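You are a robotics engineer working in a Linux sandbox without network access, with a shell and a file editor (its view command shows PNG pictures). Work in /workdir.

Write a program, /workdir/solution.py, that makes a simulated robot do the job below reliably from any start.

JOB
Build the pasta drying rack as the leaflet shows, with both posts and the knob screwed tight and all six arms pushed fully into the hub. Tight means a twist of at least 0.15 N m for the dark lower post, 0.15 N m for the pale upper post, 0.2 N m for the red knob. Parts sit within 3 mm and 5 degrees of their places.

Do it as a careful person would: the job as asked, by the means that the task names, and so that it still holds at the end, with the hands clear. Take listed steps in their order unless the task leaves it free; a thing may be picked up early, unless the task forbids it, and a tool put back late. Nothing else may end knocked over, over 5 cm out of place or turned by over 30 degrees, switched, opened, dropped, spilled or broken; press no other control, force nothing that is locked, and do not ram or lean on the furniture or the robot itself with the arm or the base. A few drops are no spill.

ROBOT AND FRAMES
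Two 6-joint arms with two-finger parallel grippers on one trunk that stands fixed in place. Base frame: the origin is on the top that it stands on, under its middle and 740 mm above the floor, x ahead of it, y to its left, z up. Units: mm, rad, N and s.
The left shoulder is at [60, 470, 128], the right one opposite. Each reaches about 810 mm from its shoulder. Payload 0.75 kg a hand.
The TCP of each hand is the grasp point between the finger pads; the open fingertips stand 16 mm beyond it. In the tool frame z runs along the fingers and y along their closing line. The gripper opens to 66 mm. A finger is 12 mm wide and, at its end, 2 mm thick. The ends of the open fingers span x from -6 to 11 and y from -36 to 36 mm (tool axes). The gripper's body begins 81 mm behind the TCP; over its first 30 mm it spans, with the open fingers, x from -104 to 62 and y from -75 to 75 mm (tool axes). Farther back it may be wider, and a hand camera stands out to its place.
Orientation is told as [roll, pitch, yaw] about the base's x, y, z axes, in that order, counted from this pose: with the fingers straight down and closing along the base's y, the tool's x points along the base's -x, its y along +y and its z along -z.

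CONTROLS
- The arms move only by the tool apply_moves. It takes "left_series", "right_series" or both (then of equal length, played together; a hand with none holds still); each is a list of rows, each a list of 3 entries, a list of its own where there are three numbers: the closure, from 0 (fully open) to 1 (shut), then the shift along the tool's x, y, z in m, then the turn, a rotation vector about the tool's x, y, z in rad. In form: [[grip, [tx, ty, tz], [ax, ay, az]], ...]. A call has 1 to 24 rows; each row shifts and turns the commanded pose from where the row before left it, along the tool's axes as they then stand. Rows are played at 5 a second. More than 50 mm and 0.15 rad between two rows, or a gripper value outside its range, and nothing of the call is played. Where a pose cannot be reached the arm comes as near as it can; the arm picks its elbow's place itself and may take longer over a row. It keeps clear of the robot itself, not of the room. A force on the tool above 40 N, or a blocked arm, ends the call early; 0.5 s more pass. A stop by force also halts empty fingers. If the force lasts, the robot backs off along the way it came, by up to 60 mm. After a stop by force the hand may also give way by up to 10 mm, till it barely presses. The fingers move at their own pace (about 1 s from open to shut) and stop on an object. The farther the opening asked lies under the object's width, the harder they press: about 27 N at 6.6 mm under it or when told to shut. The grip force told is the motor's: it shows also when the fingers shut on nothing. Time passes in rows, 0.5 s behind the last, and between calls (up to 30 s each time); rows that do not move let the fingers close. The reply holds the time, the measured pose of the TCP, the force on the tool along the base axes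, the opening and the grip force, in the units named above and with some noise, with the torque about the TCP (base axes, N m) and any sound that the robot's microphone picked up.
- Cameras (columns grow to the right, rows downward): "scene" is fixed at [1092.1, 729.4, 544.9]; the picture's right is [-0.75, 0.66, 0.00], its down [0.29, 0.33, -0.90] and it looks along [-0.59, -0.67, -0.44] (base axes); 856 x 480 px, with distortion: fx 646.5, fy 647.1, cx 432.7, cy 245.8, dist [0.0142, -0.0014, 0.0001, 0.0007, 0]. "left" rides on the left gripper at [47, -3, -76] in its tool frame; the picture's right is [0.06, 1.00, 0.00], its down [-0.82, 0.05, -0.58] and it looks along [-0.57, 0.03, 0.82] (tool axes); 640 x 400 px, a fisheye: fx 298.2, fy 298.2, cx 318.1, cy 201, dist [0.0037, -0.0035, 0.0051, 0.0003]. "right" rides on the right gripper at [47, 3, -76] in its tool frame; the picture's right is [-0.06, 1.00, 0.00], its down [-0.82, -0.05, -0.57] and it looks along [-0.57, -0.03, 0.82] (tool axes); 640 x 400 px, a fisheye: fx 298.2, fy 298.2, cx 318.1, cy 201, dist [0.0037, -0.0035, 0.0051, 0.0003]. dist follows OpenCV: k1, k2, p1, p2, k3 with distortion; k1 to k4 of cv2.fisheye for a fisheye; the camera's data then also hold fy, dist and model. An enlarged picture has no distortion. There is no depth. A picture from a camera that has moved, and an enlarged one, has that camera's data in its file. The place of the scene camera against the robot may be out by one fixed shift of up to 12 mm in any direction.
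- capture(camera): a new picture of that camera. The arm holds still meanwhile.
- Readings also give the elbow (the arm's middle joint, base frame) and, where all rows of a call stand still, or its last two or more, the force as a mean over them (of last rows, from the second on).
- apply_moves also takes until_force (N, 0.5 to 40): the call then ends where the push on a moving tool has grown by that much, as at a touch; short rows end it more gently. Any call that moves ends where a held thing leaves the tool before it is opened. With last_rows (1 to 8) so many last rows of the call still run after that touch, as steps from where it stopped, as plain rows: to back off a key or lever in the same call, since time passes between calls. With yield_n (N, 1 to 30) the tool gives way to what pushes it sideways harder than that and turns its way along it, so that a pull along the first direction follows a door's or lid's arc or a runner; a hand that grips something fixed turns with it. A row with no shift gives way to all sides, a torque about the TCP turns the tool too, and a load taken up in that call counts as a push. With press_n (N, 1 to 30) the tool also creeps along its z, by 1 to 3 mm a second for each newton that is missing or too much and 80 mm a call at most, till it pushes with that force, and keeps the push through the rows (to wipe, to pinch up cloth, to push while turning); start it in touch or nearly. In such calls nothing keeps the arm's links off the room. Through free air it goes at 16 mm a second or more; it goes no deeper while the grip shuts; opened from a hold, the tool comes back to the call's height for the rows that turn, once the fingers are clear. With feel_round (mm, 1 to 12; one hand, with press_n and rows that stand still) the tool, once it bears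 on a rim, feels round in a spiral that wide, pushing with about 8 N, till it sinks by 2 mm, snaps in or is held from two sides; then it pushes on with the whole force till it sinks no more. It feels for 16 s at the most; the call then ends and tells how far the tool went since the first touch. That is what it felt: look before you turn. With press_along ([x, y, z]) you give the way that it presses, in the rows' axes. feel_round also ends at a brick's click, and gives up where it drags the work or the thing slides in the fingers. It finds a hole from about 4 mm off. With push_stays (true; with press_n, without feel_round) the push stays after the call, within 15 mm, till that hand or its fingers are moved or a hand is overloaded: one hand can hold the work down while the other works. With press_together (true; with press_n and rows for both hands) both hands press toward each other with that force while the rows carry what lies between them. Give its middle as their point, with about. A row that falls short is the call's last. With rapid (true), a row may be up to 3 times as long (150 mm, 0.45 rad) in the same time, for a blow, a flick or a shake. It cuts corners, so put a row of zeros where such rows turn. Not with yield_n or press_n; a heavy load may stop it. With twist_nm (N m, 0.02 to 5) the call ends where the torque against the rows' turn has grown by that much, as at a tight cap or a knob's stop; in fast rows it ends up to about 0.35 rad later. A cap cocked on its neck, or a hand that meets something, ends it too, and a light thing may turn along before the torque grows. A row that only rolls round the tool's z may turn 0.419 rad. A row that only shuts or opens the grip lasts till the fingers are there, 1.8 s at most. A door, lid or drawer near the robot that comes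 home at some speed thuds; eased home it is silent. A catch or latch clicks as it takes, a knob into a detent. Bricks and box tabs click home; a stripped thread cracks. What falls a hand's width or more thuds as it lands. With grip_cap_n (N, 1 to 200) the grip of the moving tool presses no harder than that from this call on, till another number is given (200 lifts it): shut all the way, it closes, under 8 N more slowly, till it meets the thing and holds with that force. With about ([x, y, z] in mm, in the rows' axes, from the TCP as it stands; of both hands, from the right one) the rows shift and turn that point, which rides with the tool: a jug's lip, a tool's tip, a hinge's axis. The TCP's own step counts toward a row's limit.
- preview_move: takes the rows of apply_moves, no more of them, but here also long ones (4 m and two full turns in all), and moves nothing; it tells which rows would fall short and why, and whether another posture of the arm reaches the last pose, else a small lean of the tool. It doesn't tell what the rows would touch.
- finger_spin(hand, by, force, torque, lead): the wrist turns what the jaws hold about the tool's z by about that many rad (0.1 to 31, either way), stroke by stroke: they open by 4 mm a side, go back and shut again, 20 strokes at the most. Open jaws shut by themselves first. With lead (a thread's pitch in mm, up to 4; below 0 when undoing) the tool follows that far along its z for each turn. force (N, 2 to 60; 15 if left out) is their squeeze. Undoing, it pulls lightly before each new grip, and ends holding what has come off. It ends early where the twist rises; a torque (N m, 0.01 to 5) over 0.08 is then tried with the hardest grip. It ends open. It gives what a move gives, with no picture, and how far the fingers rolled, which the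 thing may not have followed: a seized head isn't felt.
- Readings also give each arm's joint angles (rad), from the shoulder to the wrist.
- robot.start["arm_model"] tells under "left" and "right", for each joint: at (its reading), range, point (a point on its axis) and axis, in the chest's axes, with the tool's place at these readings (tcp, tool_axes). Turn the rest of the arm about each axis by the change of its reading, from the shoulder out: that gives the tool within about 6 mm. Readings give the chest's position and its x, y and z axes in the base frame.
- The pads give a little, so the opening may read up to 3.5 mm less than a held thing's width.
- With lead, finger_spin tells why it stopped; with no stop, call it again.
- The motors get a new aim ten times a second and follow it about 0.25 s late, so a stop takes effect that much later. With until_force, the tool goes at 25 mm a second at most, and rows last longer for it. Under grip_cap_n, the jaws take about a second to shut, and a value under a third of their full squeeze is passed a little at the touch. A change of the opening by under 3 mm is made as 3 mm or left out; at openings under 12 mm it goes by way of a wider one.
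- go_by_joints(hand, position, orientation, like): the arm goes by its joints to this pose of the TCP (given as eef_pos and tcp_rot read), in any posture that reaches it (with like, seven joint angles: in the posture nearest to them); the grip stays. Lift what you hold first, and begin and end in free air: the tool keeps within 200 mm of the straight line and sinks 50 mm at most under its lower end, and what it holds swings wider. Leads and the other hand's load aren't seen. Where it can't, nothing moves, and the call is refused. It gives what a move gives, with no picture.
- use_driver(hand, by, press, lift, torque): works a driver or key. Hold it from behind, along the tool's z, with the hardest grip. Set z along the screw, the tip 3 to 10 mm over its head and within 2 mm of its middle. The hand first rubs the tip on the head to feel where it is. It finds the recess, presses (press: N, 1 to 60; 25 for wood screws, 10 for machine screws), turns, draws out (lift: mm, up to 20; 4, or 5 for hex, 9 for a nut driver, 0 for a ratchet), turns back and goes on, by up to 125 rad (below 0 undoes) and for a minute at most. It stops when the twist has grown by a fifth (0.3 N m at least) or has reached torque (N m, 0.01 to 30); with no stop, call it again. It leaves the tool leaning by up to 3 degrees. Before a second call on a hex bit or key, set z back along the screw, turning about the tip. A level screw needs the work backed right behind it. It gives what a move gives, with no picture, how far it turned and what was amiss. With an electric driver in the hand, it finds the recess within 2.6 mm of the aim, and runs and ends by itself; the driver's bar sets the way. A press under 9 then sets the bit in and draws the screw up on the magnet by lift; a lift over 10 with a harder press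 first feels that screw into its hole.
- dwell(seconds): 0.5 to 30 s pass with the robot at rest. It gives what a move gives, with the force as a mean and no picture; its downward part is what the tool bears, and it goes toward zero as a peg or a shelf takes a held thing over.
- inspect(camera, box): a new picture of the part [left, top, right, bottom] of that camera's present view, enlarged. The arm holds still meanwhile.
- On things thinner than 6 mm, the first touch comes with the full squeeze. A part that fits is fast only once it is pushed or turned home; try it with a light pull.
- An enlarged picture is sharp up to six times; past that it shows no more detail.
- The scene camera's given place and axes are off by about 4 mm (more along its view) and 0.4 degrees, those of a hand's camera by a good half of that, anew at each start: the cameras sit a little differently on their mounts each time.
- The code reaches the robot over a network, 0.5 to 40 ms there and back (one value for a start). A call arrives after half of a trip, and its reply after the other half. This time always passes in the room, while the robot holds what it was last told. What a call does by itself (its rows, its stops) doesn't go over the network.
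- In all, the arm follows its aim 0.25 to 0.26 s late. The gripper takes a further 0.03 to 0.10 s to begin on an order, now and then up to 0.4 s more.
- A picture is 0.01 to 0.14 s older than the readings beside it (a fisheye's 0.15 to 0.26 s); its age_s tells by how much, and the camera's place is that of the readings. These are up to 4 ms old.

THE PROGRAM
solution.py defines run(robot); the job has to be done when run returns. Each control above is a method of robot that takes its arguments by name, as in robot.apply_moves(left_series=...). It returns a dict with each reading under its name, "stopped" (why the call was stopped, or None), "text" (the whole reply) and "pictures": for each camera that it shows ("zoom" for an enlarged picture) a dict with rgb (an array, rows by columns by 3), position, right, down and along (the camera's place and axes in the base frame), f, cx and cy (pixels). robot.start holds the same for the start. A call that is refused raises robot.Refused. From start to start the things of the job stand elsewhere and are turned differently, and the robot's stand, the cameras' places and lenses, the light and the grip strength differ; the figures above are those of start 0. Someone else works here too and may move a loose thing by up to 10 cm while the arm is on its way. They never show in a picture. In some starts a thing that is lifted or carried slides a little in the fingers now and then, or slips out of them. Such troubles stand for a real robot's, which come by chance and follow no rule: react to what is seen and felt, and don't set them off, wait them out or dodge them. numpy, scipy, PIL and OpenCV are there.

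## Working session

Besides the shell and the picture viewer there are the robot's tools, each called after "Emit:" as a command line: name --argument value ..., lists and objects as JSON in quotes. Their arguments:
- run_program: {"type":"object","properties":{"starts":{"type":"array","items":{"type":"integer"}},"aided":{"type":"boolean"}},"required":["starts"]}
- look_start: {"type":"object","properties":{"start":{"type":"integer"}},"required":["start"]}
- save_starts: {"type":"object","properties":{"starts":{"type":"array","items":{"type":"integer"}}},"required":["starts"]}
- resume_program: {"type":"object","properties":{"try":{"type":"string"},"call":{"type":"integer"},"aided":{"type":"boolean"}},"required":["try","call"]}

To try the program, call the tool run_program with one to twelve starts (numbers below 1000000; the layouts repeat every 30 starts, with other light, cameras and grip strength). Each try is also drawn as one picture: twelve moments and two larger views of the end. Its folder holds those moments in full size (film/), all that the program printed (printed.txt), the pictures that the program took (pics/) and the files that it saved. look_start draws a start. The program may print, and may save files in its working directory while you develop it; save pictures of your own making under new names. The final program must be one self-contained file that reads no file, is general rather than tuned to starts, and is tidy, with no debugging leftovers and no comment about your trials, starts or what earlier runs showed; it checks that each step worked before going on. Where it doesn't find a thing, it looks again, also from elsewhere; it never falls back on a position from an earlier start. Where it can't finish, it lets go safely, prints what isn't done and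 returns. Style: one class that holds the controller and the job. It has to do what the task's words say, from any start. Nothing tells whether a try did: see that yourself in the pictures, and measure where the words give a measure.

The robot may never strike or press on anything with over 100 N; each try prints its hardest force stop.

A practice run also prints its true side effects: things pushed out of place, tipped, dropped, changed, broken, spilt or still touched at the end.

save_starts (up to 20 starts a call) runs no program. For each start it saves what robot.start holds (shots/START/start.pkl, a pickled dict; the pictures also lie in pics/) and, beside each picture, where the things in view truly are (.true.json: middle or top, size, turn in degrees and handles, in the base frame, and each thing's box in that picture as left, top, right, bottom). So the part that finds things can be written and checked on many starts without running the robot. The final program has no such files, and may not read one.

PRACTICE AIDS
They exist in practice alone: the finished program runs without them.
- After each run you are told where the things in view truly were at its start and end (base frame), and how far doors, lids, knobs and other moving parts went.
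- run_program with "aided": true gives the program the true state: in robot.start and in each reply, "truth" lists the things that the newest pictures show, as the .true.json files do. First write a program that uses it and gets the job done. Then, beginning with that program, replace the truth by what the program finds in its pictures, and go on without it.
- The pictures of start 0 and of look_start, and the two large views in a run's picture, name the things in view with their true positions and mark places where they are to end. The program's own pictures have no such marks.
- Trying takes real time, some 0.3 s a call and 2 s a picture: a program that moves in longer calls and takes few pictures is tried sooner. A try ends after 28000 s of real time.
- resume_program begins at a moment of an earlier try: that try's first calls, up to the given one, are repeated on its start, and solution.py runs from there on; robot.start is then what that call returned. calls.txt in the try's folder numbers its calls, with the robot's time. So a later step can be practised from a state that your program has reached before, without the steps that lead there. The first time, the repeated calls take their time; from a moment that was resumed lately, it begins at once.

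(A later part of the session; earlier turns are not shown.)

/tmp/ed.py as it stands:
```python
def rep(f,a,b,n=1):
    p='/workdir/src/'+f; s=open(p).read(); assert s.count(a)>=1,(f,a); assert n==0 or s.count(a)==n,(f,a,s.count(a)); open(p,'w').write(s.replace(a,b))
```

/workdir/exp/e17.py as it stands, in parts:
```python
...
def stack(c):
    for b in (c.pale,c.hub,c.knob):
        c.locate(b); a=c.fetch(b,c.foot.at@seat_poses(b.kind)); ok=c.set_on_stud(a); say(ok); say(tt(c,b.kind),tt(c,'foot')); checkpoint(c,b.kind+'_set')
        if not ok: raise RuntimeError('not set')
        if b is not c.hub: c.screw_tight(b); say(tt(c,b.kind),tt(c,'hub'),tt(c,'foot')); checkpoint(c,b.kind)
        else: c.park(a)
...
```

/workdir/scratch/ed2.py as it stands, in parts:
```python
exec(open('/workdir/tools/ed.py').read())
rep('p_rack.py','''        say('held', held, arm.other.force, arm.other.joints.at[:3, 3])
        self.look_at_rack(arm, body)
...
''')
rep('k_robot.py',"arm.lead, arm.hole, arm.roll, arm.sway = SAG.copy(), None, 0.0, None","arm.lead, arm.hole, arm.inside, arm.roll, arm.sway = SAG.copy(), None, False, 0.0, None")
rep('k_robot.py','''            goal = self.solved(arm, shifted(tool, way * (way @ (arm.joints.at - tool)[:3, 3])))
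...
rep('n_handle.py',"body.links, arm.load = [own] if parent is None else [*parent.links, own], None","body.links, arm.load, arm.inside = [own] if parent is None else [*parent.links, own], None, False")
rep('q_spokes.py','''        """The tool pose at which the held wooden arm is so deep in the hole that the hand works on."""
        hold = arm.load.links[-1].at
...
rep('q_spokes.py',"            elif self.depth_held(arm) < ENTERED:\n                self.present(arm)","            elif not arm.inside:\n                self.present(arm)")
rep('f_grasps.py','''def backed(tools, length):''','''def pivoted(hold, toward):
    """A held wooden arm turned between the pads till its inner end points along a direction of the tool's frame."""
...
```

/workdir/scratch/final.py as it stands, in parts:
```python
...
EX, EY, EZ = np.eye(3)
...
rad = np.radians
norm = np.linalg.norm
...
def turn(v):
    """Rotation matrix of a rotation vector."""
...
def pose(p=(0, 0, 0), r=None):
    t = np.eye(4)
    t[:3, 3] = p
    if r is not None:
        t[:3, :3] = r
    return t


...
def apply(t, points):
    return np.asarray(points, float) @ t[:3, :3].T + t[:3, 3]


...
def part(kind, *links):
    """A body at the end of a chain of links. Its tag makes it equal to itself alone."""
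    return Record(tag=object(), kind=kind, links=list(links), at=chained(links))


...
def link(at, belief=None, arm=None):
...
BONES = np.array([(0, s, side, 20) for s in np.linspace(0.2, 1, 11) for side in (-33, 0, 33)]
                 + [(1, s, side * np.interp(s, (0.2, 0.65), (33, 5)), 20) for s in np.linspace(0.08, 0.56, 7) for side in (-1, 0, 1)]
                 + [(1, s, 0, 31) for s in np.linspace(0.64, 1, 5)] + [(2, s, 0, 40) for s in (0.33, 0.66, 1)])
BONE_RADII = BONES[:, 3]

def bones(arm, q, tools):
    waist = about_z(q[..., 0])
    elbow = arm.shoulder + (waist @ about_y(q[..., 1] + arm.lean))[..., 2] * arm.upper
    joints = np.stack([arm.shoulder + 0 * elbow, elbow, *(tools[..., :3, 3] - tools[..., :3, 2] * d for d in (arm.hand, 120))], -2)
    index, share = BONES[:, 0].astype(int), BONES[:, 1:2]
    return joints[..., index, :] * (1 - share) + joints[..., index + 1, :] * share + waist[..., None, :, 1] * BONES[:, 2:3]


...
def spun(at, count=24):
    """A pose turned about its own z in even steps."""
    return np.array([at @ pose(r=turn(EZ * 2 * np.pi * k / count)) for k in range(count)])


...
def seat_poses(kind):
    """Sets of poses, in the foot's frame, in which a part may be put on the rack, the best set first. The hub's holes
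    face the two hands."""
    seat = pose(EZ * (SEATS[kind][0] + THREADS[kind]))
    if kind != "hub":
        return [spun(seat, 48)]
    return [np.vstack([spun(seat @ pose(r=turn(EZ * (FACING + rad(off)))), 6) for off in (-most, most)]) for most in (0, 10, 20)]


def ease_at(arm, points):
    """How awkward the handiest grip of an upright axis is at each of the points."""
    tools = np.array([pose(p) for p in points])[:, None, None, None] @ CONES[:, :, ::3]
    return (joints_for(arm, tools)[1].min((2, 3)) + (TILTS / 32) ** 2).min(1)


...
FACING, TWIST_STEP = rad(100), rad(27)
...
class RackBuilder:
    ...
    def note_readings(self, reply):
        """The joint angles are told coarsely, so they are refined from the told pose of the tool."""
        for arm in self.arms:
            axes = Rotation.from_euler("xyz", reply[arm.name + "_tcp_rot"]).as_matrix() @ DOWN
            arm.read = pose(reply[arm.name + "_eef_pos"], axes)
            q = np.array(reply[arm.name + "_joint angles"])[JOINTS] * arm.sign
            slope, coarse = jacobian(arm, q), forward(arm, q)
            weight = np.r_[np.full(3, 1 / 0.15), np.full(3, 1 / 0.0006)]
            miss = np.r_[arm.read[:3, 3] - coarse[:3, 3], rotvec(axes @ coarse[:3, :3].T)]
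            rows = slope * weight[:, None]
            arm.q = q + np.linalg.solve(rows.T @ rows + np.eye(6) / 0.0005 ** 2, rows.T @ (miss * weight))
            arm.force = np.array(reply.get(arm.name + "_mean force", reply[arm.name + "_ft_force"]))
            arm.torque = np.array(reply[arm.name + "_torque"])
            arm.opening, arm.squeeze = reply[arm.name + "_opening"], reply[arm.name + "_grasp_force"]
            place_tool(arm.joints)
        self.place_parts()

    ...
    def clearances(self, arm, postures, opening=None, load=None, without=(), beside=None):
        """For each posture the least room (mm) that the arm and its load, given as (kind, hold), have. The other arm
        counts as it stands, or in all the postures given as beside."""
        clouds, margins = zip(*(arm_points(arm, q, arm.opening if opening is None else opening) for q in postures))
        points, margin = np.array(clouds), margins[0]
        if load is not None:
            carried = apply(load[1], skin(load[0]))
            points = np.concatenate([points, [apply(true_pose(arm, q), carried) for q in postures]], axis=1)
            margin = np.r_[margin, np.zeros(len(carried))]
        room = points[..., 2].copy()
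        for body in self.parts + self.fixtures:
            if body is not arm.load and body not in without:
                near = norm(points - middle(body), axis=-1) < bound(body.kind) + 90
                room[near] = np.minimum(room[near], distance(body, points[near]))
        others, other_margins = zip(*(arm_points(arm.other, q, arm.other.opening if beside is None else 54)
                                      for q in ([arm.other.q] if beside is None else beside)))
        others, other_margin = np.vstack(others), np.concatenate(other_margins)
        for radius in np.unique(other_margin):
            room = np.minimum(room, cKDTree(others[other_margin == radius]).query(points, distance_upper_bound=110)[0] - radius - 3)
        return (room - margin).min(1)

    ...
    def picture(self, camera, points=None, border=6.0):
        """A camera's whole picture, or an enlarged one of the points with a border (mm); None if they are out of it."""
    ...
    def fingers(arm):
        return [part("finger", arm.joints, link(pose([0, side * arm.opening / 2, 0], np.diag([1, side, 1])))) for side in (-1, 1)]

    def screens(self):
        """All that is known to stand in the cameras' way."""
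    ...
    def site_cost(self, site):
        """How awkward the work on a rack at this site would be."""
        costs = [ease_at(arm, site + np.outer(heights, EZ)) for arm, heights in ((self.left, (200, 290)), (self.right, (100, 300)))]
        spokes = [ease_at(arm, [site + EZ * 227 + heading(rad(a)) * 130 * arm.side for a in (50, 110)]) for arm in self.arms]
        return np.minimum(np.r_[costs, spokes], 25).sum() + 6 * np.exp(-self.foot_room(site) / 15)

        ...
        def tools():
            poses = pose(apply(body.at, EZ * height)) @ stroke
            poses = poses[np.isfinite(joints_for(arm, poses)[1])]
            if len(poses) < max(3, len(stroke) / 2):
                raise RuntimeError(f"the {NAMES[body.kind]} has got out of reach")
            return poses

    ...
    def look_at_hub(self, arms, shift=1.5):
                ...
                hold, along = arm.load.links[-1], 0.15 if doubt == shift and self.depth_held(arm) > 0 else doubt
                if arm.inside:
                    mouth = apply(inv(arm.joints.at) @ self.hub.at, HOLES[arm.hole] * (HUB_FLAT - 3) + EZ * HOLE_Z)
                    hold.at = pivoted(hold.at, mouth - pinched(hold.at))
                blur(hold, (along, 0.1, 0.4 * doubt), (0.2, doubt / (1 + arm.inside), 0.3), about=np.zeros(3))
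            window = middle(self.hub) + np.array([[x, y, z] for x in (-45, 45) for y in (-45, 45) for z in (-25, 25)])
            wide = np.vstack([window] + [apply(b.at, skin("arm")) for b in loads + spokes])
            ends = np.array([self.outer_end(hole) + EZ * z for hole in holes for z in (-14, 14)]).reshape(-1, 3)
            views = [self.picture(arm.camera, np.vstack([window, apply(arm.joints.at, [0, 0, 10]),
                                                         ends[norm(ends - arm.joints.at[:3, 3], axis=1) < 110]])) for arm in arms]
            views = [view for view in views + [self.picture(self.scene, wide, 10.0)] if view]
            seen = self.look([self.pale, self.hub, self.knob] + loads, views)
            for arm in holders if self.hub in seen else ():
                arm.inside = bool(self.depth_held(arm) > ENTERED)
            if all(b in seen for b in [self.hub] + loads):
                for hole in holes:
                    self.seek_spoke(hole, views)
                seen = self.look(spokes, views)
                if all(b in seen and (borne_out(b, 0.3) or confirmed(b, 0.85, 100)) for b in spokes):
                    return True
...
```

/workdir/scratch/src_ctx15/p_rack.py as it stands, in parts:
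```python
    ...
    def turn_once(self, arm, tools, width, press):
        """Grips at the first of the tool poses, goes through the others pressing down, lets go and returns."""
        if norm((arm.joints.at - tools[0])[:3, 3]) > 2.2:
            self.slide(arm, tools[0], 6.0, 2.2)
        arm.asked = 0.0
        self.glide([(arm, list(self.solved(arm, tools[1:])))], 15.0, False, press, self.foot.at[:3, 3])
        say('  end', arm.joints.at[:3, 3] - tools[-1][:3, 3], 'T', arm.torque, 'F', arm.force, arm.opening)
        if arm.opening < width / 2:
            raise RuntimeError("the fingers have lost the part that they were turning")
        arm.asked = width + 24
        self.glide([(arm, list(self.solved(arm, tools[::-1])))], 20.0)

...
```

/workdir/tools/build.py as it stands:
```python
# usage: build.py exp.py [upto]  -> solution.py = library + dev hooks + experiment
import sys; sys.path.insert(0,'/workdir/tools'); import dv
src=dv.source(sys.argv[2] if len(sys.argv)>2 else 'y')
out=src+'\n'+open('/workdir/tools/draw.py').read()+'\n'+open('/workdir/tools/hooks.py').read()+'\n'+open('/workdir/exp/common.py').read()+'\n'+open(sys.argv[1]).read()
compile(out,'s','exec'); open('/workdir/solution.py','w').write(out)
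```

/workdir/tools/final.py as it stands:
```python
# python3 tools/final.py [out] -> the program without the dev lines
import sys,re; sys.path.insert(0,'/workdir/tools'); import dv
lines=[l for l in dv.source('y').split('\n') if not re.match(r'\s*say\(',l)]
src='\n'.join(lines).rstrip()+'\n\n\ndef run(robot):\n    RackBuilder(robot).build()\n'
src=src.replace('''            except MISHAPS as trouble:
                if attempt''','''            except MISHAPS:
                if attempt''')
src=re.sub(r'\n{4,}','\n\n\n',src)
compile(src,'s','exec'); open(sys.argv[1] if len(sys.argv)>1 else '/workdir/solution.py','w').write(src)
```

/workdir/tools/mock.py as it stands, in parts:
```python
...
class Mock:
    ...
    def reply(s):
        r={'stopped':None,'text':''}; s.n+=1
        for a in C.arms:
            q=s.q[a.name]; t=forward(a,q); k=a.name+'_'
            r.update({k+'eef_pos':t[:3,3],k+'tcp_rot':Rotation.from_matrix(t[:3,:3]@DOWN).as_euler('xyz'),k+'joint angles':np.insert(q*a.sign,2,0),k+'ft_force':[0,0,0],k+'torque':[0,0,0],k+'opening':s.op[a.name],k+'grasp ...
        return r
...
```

```bash
cd /workdir; cp -r src scratch/src_ctx16a; python3 - <<'E'
exec(open('/workdir/tools/ed.py').read())
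rep('k_robot.py','''            arm.torque = np.array(reply[arm.name + "_torque"])\n''','')
rep('p_rack.py',"""'T', arm.torque, """,'')
rep('e_arm.py','''                 + [(1, s, side * np.interp(s, (0.2, 0.65), (33, 5)), 20) for s in np.linspace(0.08, 0.56, 7) for side in (-1, 0, 1)]
''','''                 + [(1, s, side * np.interp(s, (0.2, 0.65), (33, 5)), 20)
                    for s in np.linspace(0.08, 0.56, 7) for side in (-1, 0, 1)]
''')
rep('e_arm.py','''    joints = np.stack([arm.shoulder + 0 * elbow, elbow, *(tools[..., :3, 3] - tools[..., :3, 2] * d for d in (arm.hand, 120))], -2)
''','''    wrist, flange = (tools[..., :3, 3] - tools[..., :3, 2] * length for length in (arm.hand, 120))
    joints = np.stack([arm.shoulder + 0 * elbow, elbow, wrist, flange], -2)
''')
rep('f_grasps.py','''    return [np.vstack([spun(seat @ pose(r=turn(EZ * (FACING + rad(off)))), 6) for off in (-most, most)]) for most in (0, 10, 20)]
''','''    return [np.vstack([spun(seat @ pose(r=turn(EZ * (FACING + rad(off)))), 6) for off in (-most, most)])
            for most in (0, 10, 20)]
''')
rep('k_robot.py','''            room = np.minimum(room, cKDTree(others[other_margin == radius]).query(points, distance_upper_bound=110)[0] - radius - 3)
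''','''            apart = cKDTree(others[other_margin == radius]).query(points, distance_upper_bound=110)[0]
            room = np.minimum(room, apart - radius - 3)
''')
rep('l_look.py','''        return [part("finger", arm.joints, link(pose([0, side * arm.opening / 2, 0], np.diag([1, side, 1])))) for side in (-1, 1)]
''','''        return [part("finger", arm.joints, link(pose([0, side * arm.opening / 2, 0], np.diag([1, side, 1]))))
                for side in (-1, 1)]
''')
rep('p_rack.py','''        costs = [ease_at(arm, site + np.outer(heights, EZ)) for arm, heights in ((self.left, (200, 290)), (self.right, (100, 300)))]
''','''        costs = [ease_at(arm, site + np.outer(heights, EZ)) for arm, heights in zip(self.arms, ((200, 290), (100, 300)))]
''')
rep('q_spokes.py','''            views = [self.picture(arm.camera, np.vstack([window, apply(arm.joints.at, [0, 0, 10]),
                                                         ends[norm(ends - arm.joints.at[:3, 3], axis=1) < 110]])) for arm in arms]
''','''            views = [self.picture(arm.camera, np.vstack([window, apply(arm.joints.at, [0, 0, 10]),
                                                         ends[norm(ends - arm.joints.at[:3, 3], axis=1) < 110]]))
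                     for arm in arms]
''')
E
python3 tools/final.py scratch/final.py; python3 tools/lint.py scratch/final.py; cat tools/mocks.sh; cat tools/mock.py | head -50; cat exp/e25.py
```

```text
unused top ['run']
unused methods []
attrs only stored set()
record fields unread {'tag'}
UNDEFINED in persist {'tries'}
look 2612 print("The drying rack is built.")
look 2614 print(f"Stopped, as {trouble}. Not fitted: {', '.join(undone)}.")
look 2618 print(f"The hands are not clear, as {trouble}.")
2623 lines
#!/bin/bash
# tools/mocks.sh N... : runs the mock on each, prints troubles
for n in "$@"; do echo $n; done | xargs -P 2 -I{} sh -c 'MOCKDIR=/workdir/scratch/mock{} timeout 500 python3 /workdir/tools/mock.py {} 2>&1 | tail -1 > /tmp/mock{}.out; grep "^\[.*\(TROUBLE\|skipped\|explore\|transfer\)\|^[A-Za-z]*Error" /workdir/scratch/mock{}/log.txt | cut -c1-110 | tr "\n" ";" | cut -c1-500 >> /tmp/mock{}.out'
for n in "$@"; do cat /tmp/mock$n.out | tr "\n" " "; echo; done
# kinematic smoke test: python3 tools/mock.py N [func]   (solution.py must be built)
import sys,os,pickle,time
MD=os.environ.get('MOCKDIR','/workdir/scratch/mock'); os.makedirs(MD,exist_ok=True); os.chdir(MD)
exec(compile(open('/workdir/solution.py').read(),'/workdir/solution.py','exec'))
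if 'truth_bodies' not in globals(): exec(open('/workdir/tools/draw.py').read())
exec(open('/workdir/tools/fake.py').read())
n=int(sys.argv[1]); C,T=fake(n%100); add_loose(C,T,n//100); C.foot.links[0].at[:3,:3]=np.eye(3); C.place_parts(); C.rack=[C.foot]
for b in C.parts:
    if b.kind=='hub' or b.kind=='foot': pass
class Mock:
    Refused=KeyError
    def __init__(s): s.start=C.robot.start; s.cmd={a.name:a.q+SAG for a in C.arms}; s.q={a.name:a.q.copy() for a in C.arms}; s.op={a.name:66.0 for a in C.arms}; s.t=0; s.n=0; s.width=30
    def reply(s):
        r={'stopped':None,'text':''}; s.n+=1
        for a in C.arms:
            q=s.q[a.name]; t=forward(a,q); k=a.name+'_'
            r.update({k+'eef_pos':t[:3,3],k+'tcp_rot':Rotation.from_matrix(t[:3,:3]@DOWN).as_euler('xyz'),k+'joint angles':np.insert(q*a.sign,2,0),k+'ft_force':[0,0,0],k+'torque':[0,0,0],k+'opening':s.op[a.name],k+'grasp_force':0})
        return r
    def apply_moves(s,left_series=None,right_series=None,**kw):
        for a,rows in zip(C.arms,(left_series,right_series)):
            if rows:
                assert len(rows)<=24; t=forward(a,s.cmd[a.name])
                for g,d,v in rows:
                    assert 0<=g<=1 and norm(d)<=.05 and norm(v)<=.15,(d,v); t=t@pose(np.array(d)*1000,turn(v)); g0=inverse(a,t)[0]-SAG; s.q[a.name]=np.clip(s.q[a.name],g0-FRICTION_BAND,g0+FRICTION_BAND)
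                q=inverse(a,t)[0]; assert norm(forward(a,q)-t)<.01,'unreachable'; s.cmd[a.name]=q; s.op[a.name]=66*(1-g) if g<1 else s.width-1
        s.t+=.5+.2*len(left_series or right_series); return s.reply()
    def dwell(s,**k): return s.reply()
    def capture(s,**k): return s.reply()
M=Mock(); C.robot=M
for a in C.arms: a.aim=a.q+SAG
RackBuilder.survey=lambda s:None; RackBuilder.picture=lambda s,*a,**k:None
RackBuilder.look=lambda s,b,v:(s.place_parts(),[setattr(x,'support',np.array([[50,50]])) for x in b],list(b))[2]
RackBuilder.find=lambda s,b,*a,**k:(s.knows(b) or s.remember(b),True)[1]
_g=RackBuilder.grip
def grip(s,b,g): M.width=g.width; return _g(s,b,g)
RackBuilder.grip=grip
_t=RackBuilder.turn_once
def turn_once(s,a,tools,w,p):
    M.width=w; _t(s,a,tools,w,p); b=s.rack[-1]; b.links[-1].at[2,3]-=min(PITCH*(len(tools)-1)/STEPS,max(0,s.height_over_seat(b)-.3)); s.place_parts()
RackBuilder.turn_once=turn_once
_e=RackBuilder.exert
NEED=(0,0,5,0,1,2)
def caught(a): return getattr(a.load,'tw',0)>=NEED[a.hole]
def exert(s,eff):
    for a,tool,f in eff:
        if a.load:
            now=s.depth_held(a); d=max(now,8.5) if caught(a) else 18.5
            s.glide([(a,s.line(a,s.tool_for(a,d)))]); a.least=min(getattr(a,'least',99),s.clearances(a,[a.q])[0] if 0 else 99); continue
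        for h,d in s.spokes.items():
            if s.hole_way(h)@f<-.9*norm(f) and s.tip_in_hole(d,h)[2]<18.5: d.links[-1].at[:3,3]-=HOLES[h]*min(3,18.51-s.tip_in_hole(d,h)[2])
def main(robot):
    global OVERLAY
    c=RackBuilder(robot); n=start_number(robot); say('start',n); OVERLAY=True
    c.build(); say('END',dow(c),*yaws(c))
```

```bash
cd /workdir; cat src/f_grasps.py src/c_views.py; sed -n 1,120p src/d_fit.py
```

```text
# ---------------------------------------------------------------- ways of holding the parts

# Where a part is gripped: height on its axis, width there, angles between the hand and that axis (degrees), and how far
# toward the fingertips the axis may pass (mm).
SLANTS = (25, 35, 45, 55, 65)
GRIPS = {
    "foot": [(33.5, 8, (10, 20, 30, 40, 50, 57, 63), (8, 11))],
    "dark": [(96, 32, (0,), (0,)), (60, 29, SLANTS[1:] + (80, 100, 120), (0, 6, 10))],
    "pale": [(111, 12, (0,) + SLANTS, (2, 7, 11)), (44, 24, (55, 65, 75, 90, 105, 120), (2, 7, 11))],
    "knob": [(22, 34, (0,), (0,)), (23, 34, SLANTS + (80, 100), (0, 5, 9)), (6, 24, (115, 125, 135, 145), (9, 11))],
    "hub": [(33.5, 30, (0, 15, 25, 35, 45, 55), (11,)), (13, 60, (125, 140, 155), (3,))],
    "arm": [(along, 12, (70,) if along > 0 else (110,), (1, 6, 11, 13.5)) for along in (-14, 14)],
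}
PAD_X, STEPS = 3.0, 48


def grasps(body):
    """Tool poses in the part's frame, with their widths and costs."""
    up, found = body.at[2, :3], []
    for height, width, angles, depths in GRIPS[body.kind]:
        for angle in angles:
            if width == 2 * HUB_FLAT:
                arounds = rad(np.arange(30, 390, 60))
            elif abs(up[2]) < 0.9 and angle:
                arounds = azimuth(up) + rad(np.arange(-30, 31, 7.5))
            else:
                arounds = rad(np.arange(0, 360, 15))
            for around in arounds:
                z = -np.cos(rad(angle)) * EZ - np.sin(rad(angle)) * heading(around)
                for y in (heading(around + np.pi / 2), heading(around - np.pi / 2))[:2 if angle else 1]:
                    axes = np.column_stack([np.cross(y, z), y, z])
                    if z @ up < -0.42 and abs(y @ up) < 0.4 and (body.kind != "arm" or axes[2, 0] * height > 0):
                        found += [(pose(EZ * height - axes @ [PAD_X * (angle > 0), 0, depth], axes), width,
                                   0.06 * (depth - depths[0]) + 3 * abs(y @ up) + 1.5 * (1 + z @ up)) for depth in depths]
    return found


def pinched(hold):
    """The point of a held part's axis that is nearest to the TCP, in the tool's frame."""
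    return hold[:3, 3] - hold[:3, 2] * (hold[:3, 3] @ hold[:3, 2])


def pivoted(hold, toward):
    """A held wooden arm turned between the pads till its inner end points along a direction of the tool's frame."""
    inward = -hold[:3, 2] * np.sign(hold[0, 2])
    return turned(hold, swing(inward * [1, 0, 1], toward * [1, 0, 1]), pinched(hold))


def backed(tools, length):
    """The poses drawn back along the fingers."""
    return tools @ pose(-EZ * length)


def lifted(tools, height):
    return pose(EZ * height) @ tools


def spun(at, count=24):
    """A pose turned about its own z in even steps."""
    return np.array([at @ pose(r=turn(EZ * 2 * np.pi * k / count)) for k in range(count)])


def cone(tilt, count=STEPS):
    """Tool poses that grip an upright axis at the origin with that tilt: clockwise from above, for both ways up."""
    z = np.array([np.sin(rad(tilt)), 0, -np.cos(rad(tilt))])
    first = [pose(r=np.column_stack([np.cross(y, z), y, z])) @ pose([-PAD_X * (tilt > 0), 0, -3]) for y in (EY, -EY)]
    return np.array([[pose(r=turn(-EZ * 2 * np.pi * k / count)) @ tool for k in range(count)] for tool in first])


TILTS = np.array([0, 8, 16, 24, 32, 40, 48, 56])
CONES = np.array([cone(tilt) for tilt in TILTS])
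# On the finished rack: the height of each part's underside, and of the stud's tip that it goes onto.
SEATS = {"dark": (24.0, 37.0), "pale": (124.0, 137.0), "hub": (214.0, 261.0), "knob": (250.0, 261.0)}
# Where a part is gripped for screwing it: height on it and width.
COLLARS = {"dark": (96.0, 32.0), "pale": (89.0, 30.0), "knob": (23.0, 34.0)}
# How far over its seat a part comes to rest before it is screwed down.
THREADS = {"dark": 5.6, "pale": 5.6, "hub": 0.0, "knob": 8.1}
PITCH = 1.25


def seat_poses(kind):
    """Sets of poses, in the foot's frame, in which a part may be put on the rack, the best set first. The hub's holes
    face the two hands."""
    seat = pose(EZ * (SEATS[kind][0] + THREADS[kind]))
    if kind != "hub":
        return [spun(seat, 48)]
    return [np.vstack([spun(seat @ pose(r=turn(EZ * (FACING + rad(off)))), 6) for off in (-most, most)])
            for most in (0, 10, 20)]


def ease_at(arm, points):
    """How awkward the handiest grip of an upright axis is at each of the points."""
    tools = np.array([pose(p) for p in points])[:, None, None, None] @ CONES[:, :, ::3]
    return (joints_for(arm, tools)[1].min((2, 3)) + (TILTS / 32) ** 2).min(1)


# The spot on the side of the shut fingers that pushes on a wooden arm's end; the most force (N) that drives it home, and
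# the force that keeps it in while it is gripped.
PUSHER, PUSH, KEEP_IN = np.array([-5.2, 0.0, 1.0]), 33.5, 6.0
# The spot between the pads that grips a wooden arm on the rack, and how far from the hub's axis it does so.
PINCH, PINCH_REACH = np.array([PAD_X, 0.0, 2.0]), 115.0
# The bearing of the hole that the left hand fills; rolls about a wooden arm's axis, of itself and (degrees) of the hand.
FACING, TWIST_STEP = rad(100), rad(27)
ROLLS, LEANS = rad(np.arange(-180, 180, 3)), np.arange(-60, 61, 10)
# The depth (mm) at which a wooden arm's end is past the chamfer of its hole, and the way to that end as it is held.
ENTERED, INWARD = 3.3, turn(EY * rad(20)) @ -EX

# ---------------------------------------------------------------- pictures

def make_view(picture):
    axes = np.column_stack([picture["right"], picture["down"], picture["along"]]).astype(float)
    return Record(rgb=np.asarray(picture["rgb"]), told=pose(picture["position"], Rotation.from_matrix(axes).as_matrix()),
                  focal=np.array([picture["f"], picture.get("fy", picture["f"])], float),
                  centre=np.array([picture["cx"], picture["cy"]], float), model=picture.get("model", "pinhole"),
                  dist=np.asarray(picture.get("dist", np.zeros(5)), float))


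def to_pixels(view, local):
    """Pixels of points given in the camera's own frame."""
    xy, z = local[..., :2], local[..., 2:]
    k = view.dist
    if view.model == "fisheye":
        r = norm(xy, axis=-1, keepdims=True) + 1e-9
        t = np.arctan2(r, z)
        xy = xy / r * t * (1 + t ** 2 * (k[0] + t ** 2 * (k[1] + t ** 2 * (k[2] + t ** 2 * k[3]))))
    else:
        xy = xy / np.maximum(z, 1.0)
        if view.model == "radial":
            x, y = xy[..., 0], xy[..., 1]
            r2 = np.minimum(x * x + y * y, 2.0)
            gain = 1 + r2 * (k[0] + r2 * (k[1] + r2 * k[4]))
            xy = np.stack([x * gain + 2 * k[2] * x * y + k[3] * (r2 + 2 * x * x),
                           y * gain + k[2] * (r2 + 2 * y * y) + 2 * k[3] * x * y], -1)
    return view.centre + xy * view.focal


def project(view, camera, points):
    return to_pixels(view, apply(inv(camera), points))


def in_picture(view, pixels, margin=0.0):
    size = np.array(view.rgb.shape[1::-1])
    fits = ((pixels >= margin) & (pixels <= size - 1 - margin)).all(-1)
    if view.model == "fisheye":
        fits &= norm(pixels - view.centre, axis=-1) < 1.07 * view.focal[0] - margin
    return fits


def sample(image, pixels):
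    flat = pixels.reshape(-1, 2).astype(np.float32)
    grid = np.pad(flat, ((0, -len(flat) % 512 or 512), (0, 0))).reshape(-1, 512, 2)
    values = cv2.remap(image, grid, None, cv2.INTER_LINEAR, borderMode=cv2.BORDER_REPLICATE)
    return values.reshape((-1,) + image.shape[2:])[:len(flat)].reshape(pixels.shape[:-1] + image.shape[2:])


# Colours as (ln red/green, ln green/blue, ln brightness) against the table's: mean, spread, slope of first on second.
COLOURS = [
    ("table", (0.0, 0.0, -0.05), (0.018, 0.03, 0.22), 0.3),
    ("table", (0.01, 0.02, -0.6), (0.025, 0.06, 0.35), 0.3),
    ("marble", (-0.05, -0.12, 0.1), (0.022, 0.04, 0.25), 0.3),
    ("marble", (-0.03, -0.06, -0.3), (0.022, 0.05, 0.3), 0.3),
    ("blue", (-0.25, -0.37, -0.7), (0.04, 0.07, 0.4), 0.6),
    ("pale", (0.11, 0.14, -0.1), (0.03, 0.07, 0.3), 0.45),
    ("pale", (0.17, 0.23, -0.6), (0.035, 0.1, 0.3), 0.45),
    ("dark", (0.28, 0.05, -1.2), (0.05, 0.14, 0.4), 0.4),
    ("dark", (0.11, -0.08, -0.5), (0.04, 0.05, 0.3), 0.4),
    ("red", (0.9, 0.0, -0.9), (0.18, 0.14, 0.5), 0.0),
    ("black", (-0.03, -0.03, -1.6), (0.04, 0.12, 0.5), 0.3),
]
MATERIALS = ["table", "marble", "blue", "pale", "dark", "red", "black"]


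def colour_coordinates(rgb, table):
    v = np.log(rgb + np.float32(4)) - np.log(table + 4).astype(np.float32)
    return v[..., 0] - v[..., 1], v[..., 1] - v[..., 2], v @ np.float32([0.3, 0.5, 0.2])


def table_colour(view):
    """The colour of the table top in a camera's whole picture."""
    grid = np.mgrid[345:690:4, -560:560:4, 0:1].reshape(3, -1).T
    pixels = project(view, view.told, grid)
    rgb = sample(view.rgb, pixels[in_picture(view, pixels, 3)]).astype(float)
    a, b, _ = colour_coordinates(rgb, np.ones(3))
    plain = (rgb.max(1) > 100) & (a + b > 0.1) & (a < 0.2)
    return np.median(rgb[plain], axis=0) if plain.sum() > 200 else None


def read_picture(view, table):
    """Adds to a view the chance of each material at each pixel, and the image in which edges are sought."""
    a, b, y = colour_coordinates(cv2.GaussianBlur(view.rgb.astype(np.float32), (0, 0), 0.8), table)
    plain = (np.abs(a) < 0.03) & (np.abs(b) < 0.05) & (y > -0.5)
    if plain.mean() > 0.05:
        y = y - np.percentile(y[plain], 65)
    noise = 0.012 * np.exp(-np.clip(y, -2.5, 0) * 0.8)
    chance = {name: 0 for name in MATERIALS}
    for name, mean, spread, slope in COLOURS:
        sa, sb = np.hypot(spread[0], noise), np.hypot(spread[1], noise)
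        d = ((a - mean[0] - slope * (b - mean[1])) / sa) ** 2 + ((b - mean[1]) / sb) ** 2 + ((y - mean[2]) / spread[2]) ** 2
        chance[name] = chance[name] + (1 + d / 12) ** -7 / (sa * sb * spread[2])
    total = sum(chance.values()) + 0.5
    view.chance = {name: (value / total).astype(np.float32) for name, value in chance.items()}
    view.glare = (view.rgb.max(2) > 246).astype(np.float32)
    v = np.log(view.rgb.astype(np.float32) + 25)
    view.tones = cv2.GaussianBlur(v + 1.5 * (v - v.mean(2, keepdims=True)), (0, 0), 0.6)
    return view


# ---------------------------------------------------------------- what is known, and how surely

def make_belief():
    """A Kalman filter over links. A link is a pose (six unknowns, along its own axes) or an arm (twelve: a lasting
    and a wandering error of each joint's reading). Cameras and parts are placed by chains of links."""
    return Record(links=[], covariance=np.zeros((0, 0)))


def link(at, belief=None, arm=None):
    item = Record(at=at.copy(), belief=belief, arm=arm, errors=np.zeros(12))
    if belief is not None:
        first, size = len(belief.covariance), 12 if arm else 6
        item.index = slice(first, first + size)
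        belief.links.append(item)
        belief.covariance = np.pad(belief.covariance, (0, size))
    return item


def chained(links):
    t = np.eye(4)
    for item in links:
        t = t @ item.at
    return t


def blur(item, shift, tilt, axes=np.eye(3), about=None):
    """Makes a link less sure by a shift (mm) and a tilt (degrees); axes and about are in the link's parent frame."""
    r = item.at[:3, :3].T @ axes
    lever = np.zeros(3) if about is None else -apply(inv(item.at), about)
    turns = r * rad(tilt)
    factor = np.block([[r * shift, np.cross(turns.T, lever).T], [np.zeros((3, 3)), turns]])
    item.belief.covariance[item.index, item.index] += factor @ factor.T


def reset(item, at):
    """Gives a link a new pose, and drops all that was known of it."""
    item.at = at.copy()
    item.belief.covariance[item.index] = 0
    item.belief.covariance[:, item.index] = 0


def place_tool(item):
    item.at = forward(item.arm, item.arm.q + item.errors[:6] + item.errors[6:])


def let_wander(item, keep):
    """Keeps only that share of what was known about an arm's wandering errors."""
    part, covariance = slice(item.index.start + 6, item.index.stop), item.belief.covariance
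    item.errors[6:] *= keep
    covariance[part] *= keep
    covariance[:, part] *= keep
    covariance[part, part] += np.diag((1 - keep ** 2) * JOINT_WANDER ** 2)
    place_tool(item)


def snapshot(belief):
    return [(item.at.copy(), item.errors.copy()) for item in belief.links], belief.covariance.copy()


def restore(belief, state, drift=None):
    """Sets the belief back to a snapshot, or to that far from it."""
    belief.covariance = state[1].copy()
    for item, (at, errors) in zip(belief.links, state[0]):
        d = np.zeros(12) if drift is None else drift[item.index]
        if item.arm:
            item.errors = errors + d
            place_tool(item)
        else:
            item.at = at @ pose(d[:3], turn(d[3:6]))


def sensitivity(belief, links, points, directions):
    """How far points that ride on a chain of links move along the directions, for each unknown."""
    rows, t = np.zeros((len(points), len(belief.covariance))), np.eye(4)
    for item in links:
        t = t @ item.at
        if item.belief is belief:
            twist = np.hstack([directions, np.cross(points - t[:3, 3], directions)])
            if item.arm:
                rows[:, item.index] = np.tile(twist @ jacobian(item.arm, item.arm.q + item.errors[:6]), 2)
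            else:
                rows[:, item.index] = (twist.reshape(-1, 2, 3) @ t[:3, :3]).reshape(-1, 6)
    return rows


# ---------------------------------------------------------------- fitting outlines to pictures

def visible_outline(view, body, bodies, spacing=5.0):
    camera = chained(view.links)
    eye = camera[:3, 3]
    if unit(middle(body) - eye) @ camera[:3, 2] < 0.1:
        return None
    scale = view.focal[0] / max(norm(middle(body) - eye), 40.0)
    edge = outline(body.kind, apply(inv(body.at), eye), max(spacing / scale, bound(body.kind) / 45))
    world = apply(body.at, edge.point)
    pixel = project(view, camera, world)
    keep = in_picture(view, pixel, 4) & (unit(world - eye) @ camera[:3, 2] > 0.3)
    bodies = [] if body.kind == "finger" else bodies
    keep[keep] = ~hidden(world[keep], eye, bodies)
    if keep.sum() < 6:
        return None
    world, pixel = world[keep], pixel[keep]
    along, out = (project(view, camera, world + 0.05 * d[keep] @ body.at[:3, :3].T) - pixel
                  for d in (edge.tangent, edge.outward))
    along = unit(along)
    normal = np.column_stack([along[:, 1], -along[:, 0]])
    normal *= np.where((normal * out).sum(1) < 0, -1, 1)[:, None]
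    beside = world + unit(edge.outward[keep]) @ body.at[:3, :3].T * 1.2
    backed = hidden(eye + (beside - eye) * 3, eye, [b for b in bodies if COLOUR_OF[b.kind] == COLOUR_OF[body.kind]])
    return Record(view=view, body=body, point=edge.point[keep], pixel=pixel, along=along, normal=normal, scale=scale,
                  rim=edge.rim[keep] & ~backed, material=edge.material[keep], share=keep.mean())


def material_chance(view, materials, pixels):
    result = np.full(pixels.shape[:-1], 0.5, np.float32)
    for name in set(materials) - {"steel"}:
        result[materials == name] = sample(view.chance[name], pixels[materials == name])
    return result
```

```bash
cd /workdir; python3 tools/build.py exp/e25.py && tools/mocks.sh 0 3
```

```text
0 sim 1656 calls 654 real 32 hand gap 35.0 [28] explore right 1 0.1s; 
3 sim 1819 calls 746 real 25 hand gap 35.0 [411] TROUBLE finish_pair mock Traceback (most recent call last):;RuntimeError: mock;[415] TROUBLE finish_pair mock Traceback (most recent call last):;RuntimeError: mock;[417] TROUBLE finish_pair mock ;[417] TROUBLE add_pair mock Traceback (most recent call last):;RuntimeError: mock; 
```

```bash
cd /workdir; cp -r src scratch/src_ctx16; python3 tools/final.py; python3 tools/lint.py solution.py; cp solution.py scratch/final_032.py; python3 -c "
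import importlib.util as u; s=u.spec_from_file_location('s','/workdir/solution.py'); m=u.module_from_spec(s); s.loader.exec_module(m); print(m.run)"; tail -32 solution.py
```

```text
unused top ['run']
unused methods []
attrs only stored set()
record fields unread {'tag'}
UNDEFINED in persist {'tries'}
look 2612 print("The drying rack is built.")
look 2614 print(f"Stopped, as {trouble}. Not fitted: {', '.join(undone)}.")
look 2618 print(f"The hands are not clear, as {trouble}.")
2623 lines
<function run at 0x7fad6a74fa60>
                    raise

    def steps(self):
        """Does the leaflet's steps one by one, and yields after each."""
        self.survey()
        self.persist(self.place_foot)
        for body in (self.dark, self.pale, self.hub, self.knob):
            self.persist(self.add_to_rack, body)
            self.rise += self.height_over_seat(body)
            yield
        first = self.persist(self.face_rack)
        for pair in range(3):
            self.left.hole, self.right.hole = (first + pair) % 6, (first + pair + 3) % 6
            self.persist(self.add_pair, pair == 2, tries=2)
            yield

    def build(self):
        undone = ["the dark post", "the pale post", "the hub", "the knob", "arms 1 and 2", "arms 3 and 4", "arms 5 and 6"]
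        try:
            for _ in self.steps():
                undone.pop(0)
            print("The drying rack is built.")
        except MISHAPS as trouble:
            print(f"Stopped, as {trouble}. Not fitted: {', '.join(undone)}.")
            try:
                self.withdraw(True)
            except MISHAPS as trouble:
                print(f"The hands are not clear, as {trouble}.")


def run(robot):
    RackBuilder(robot).build()
```

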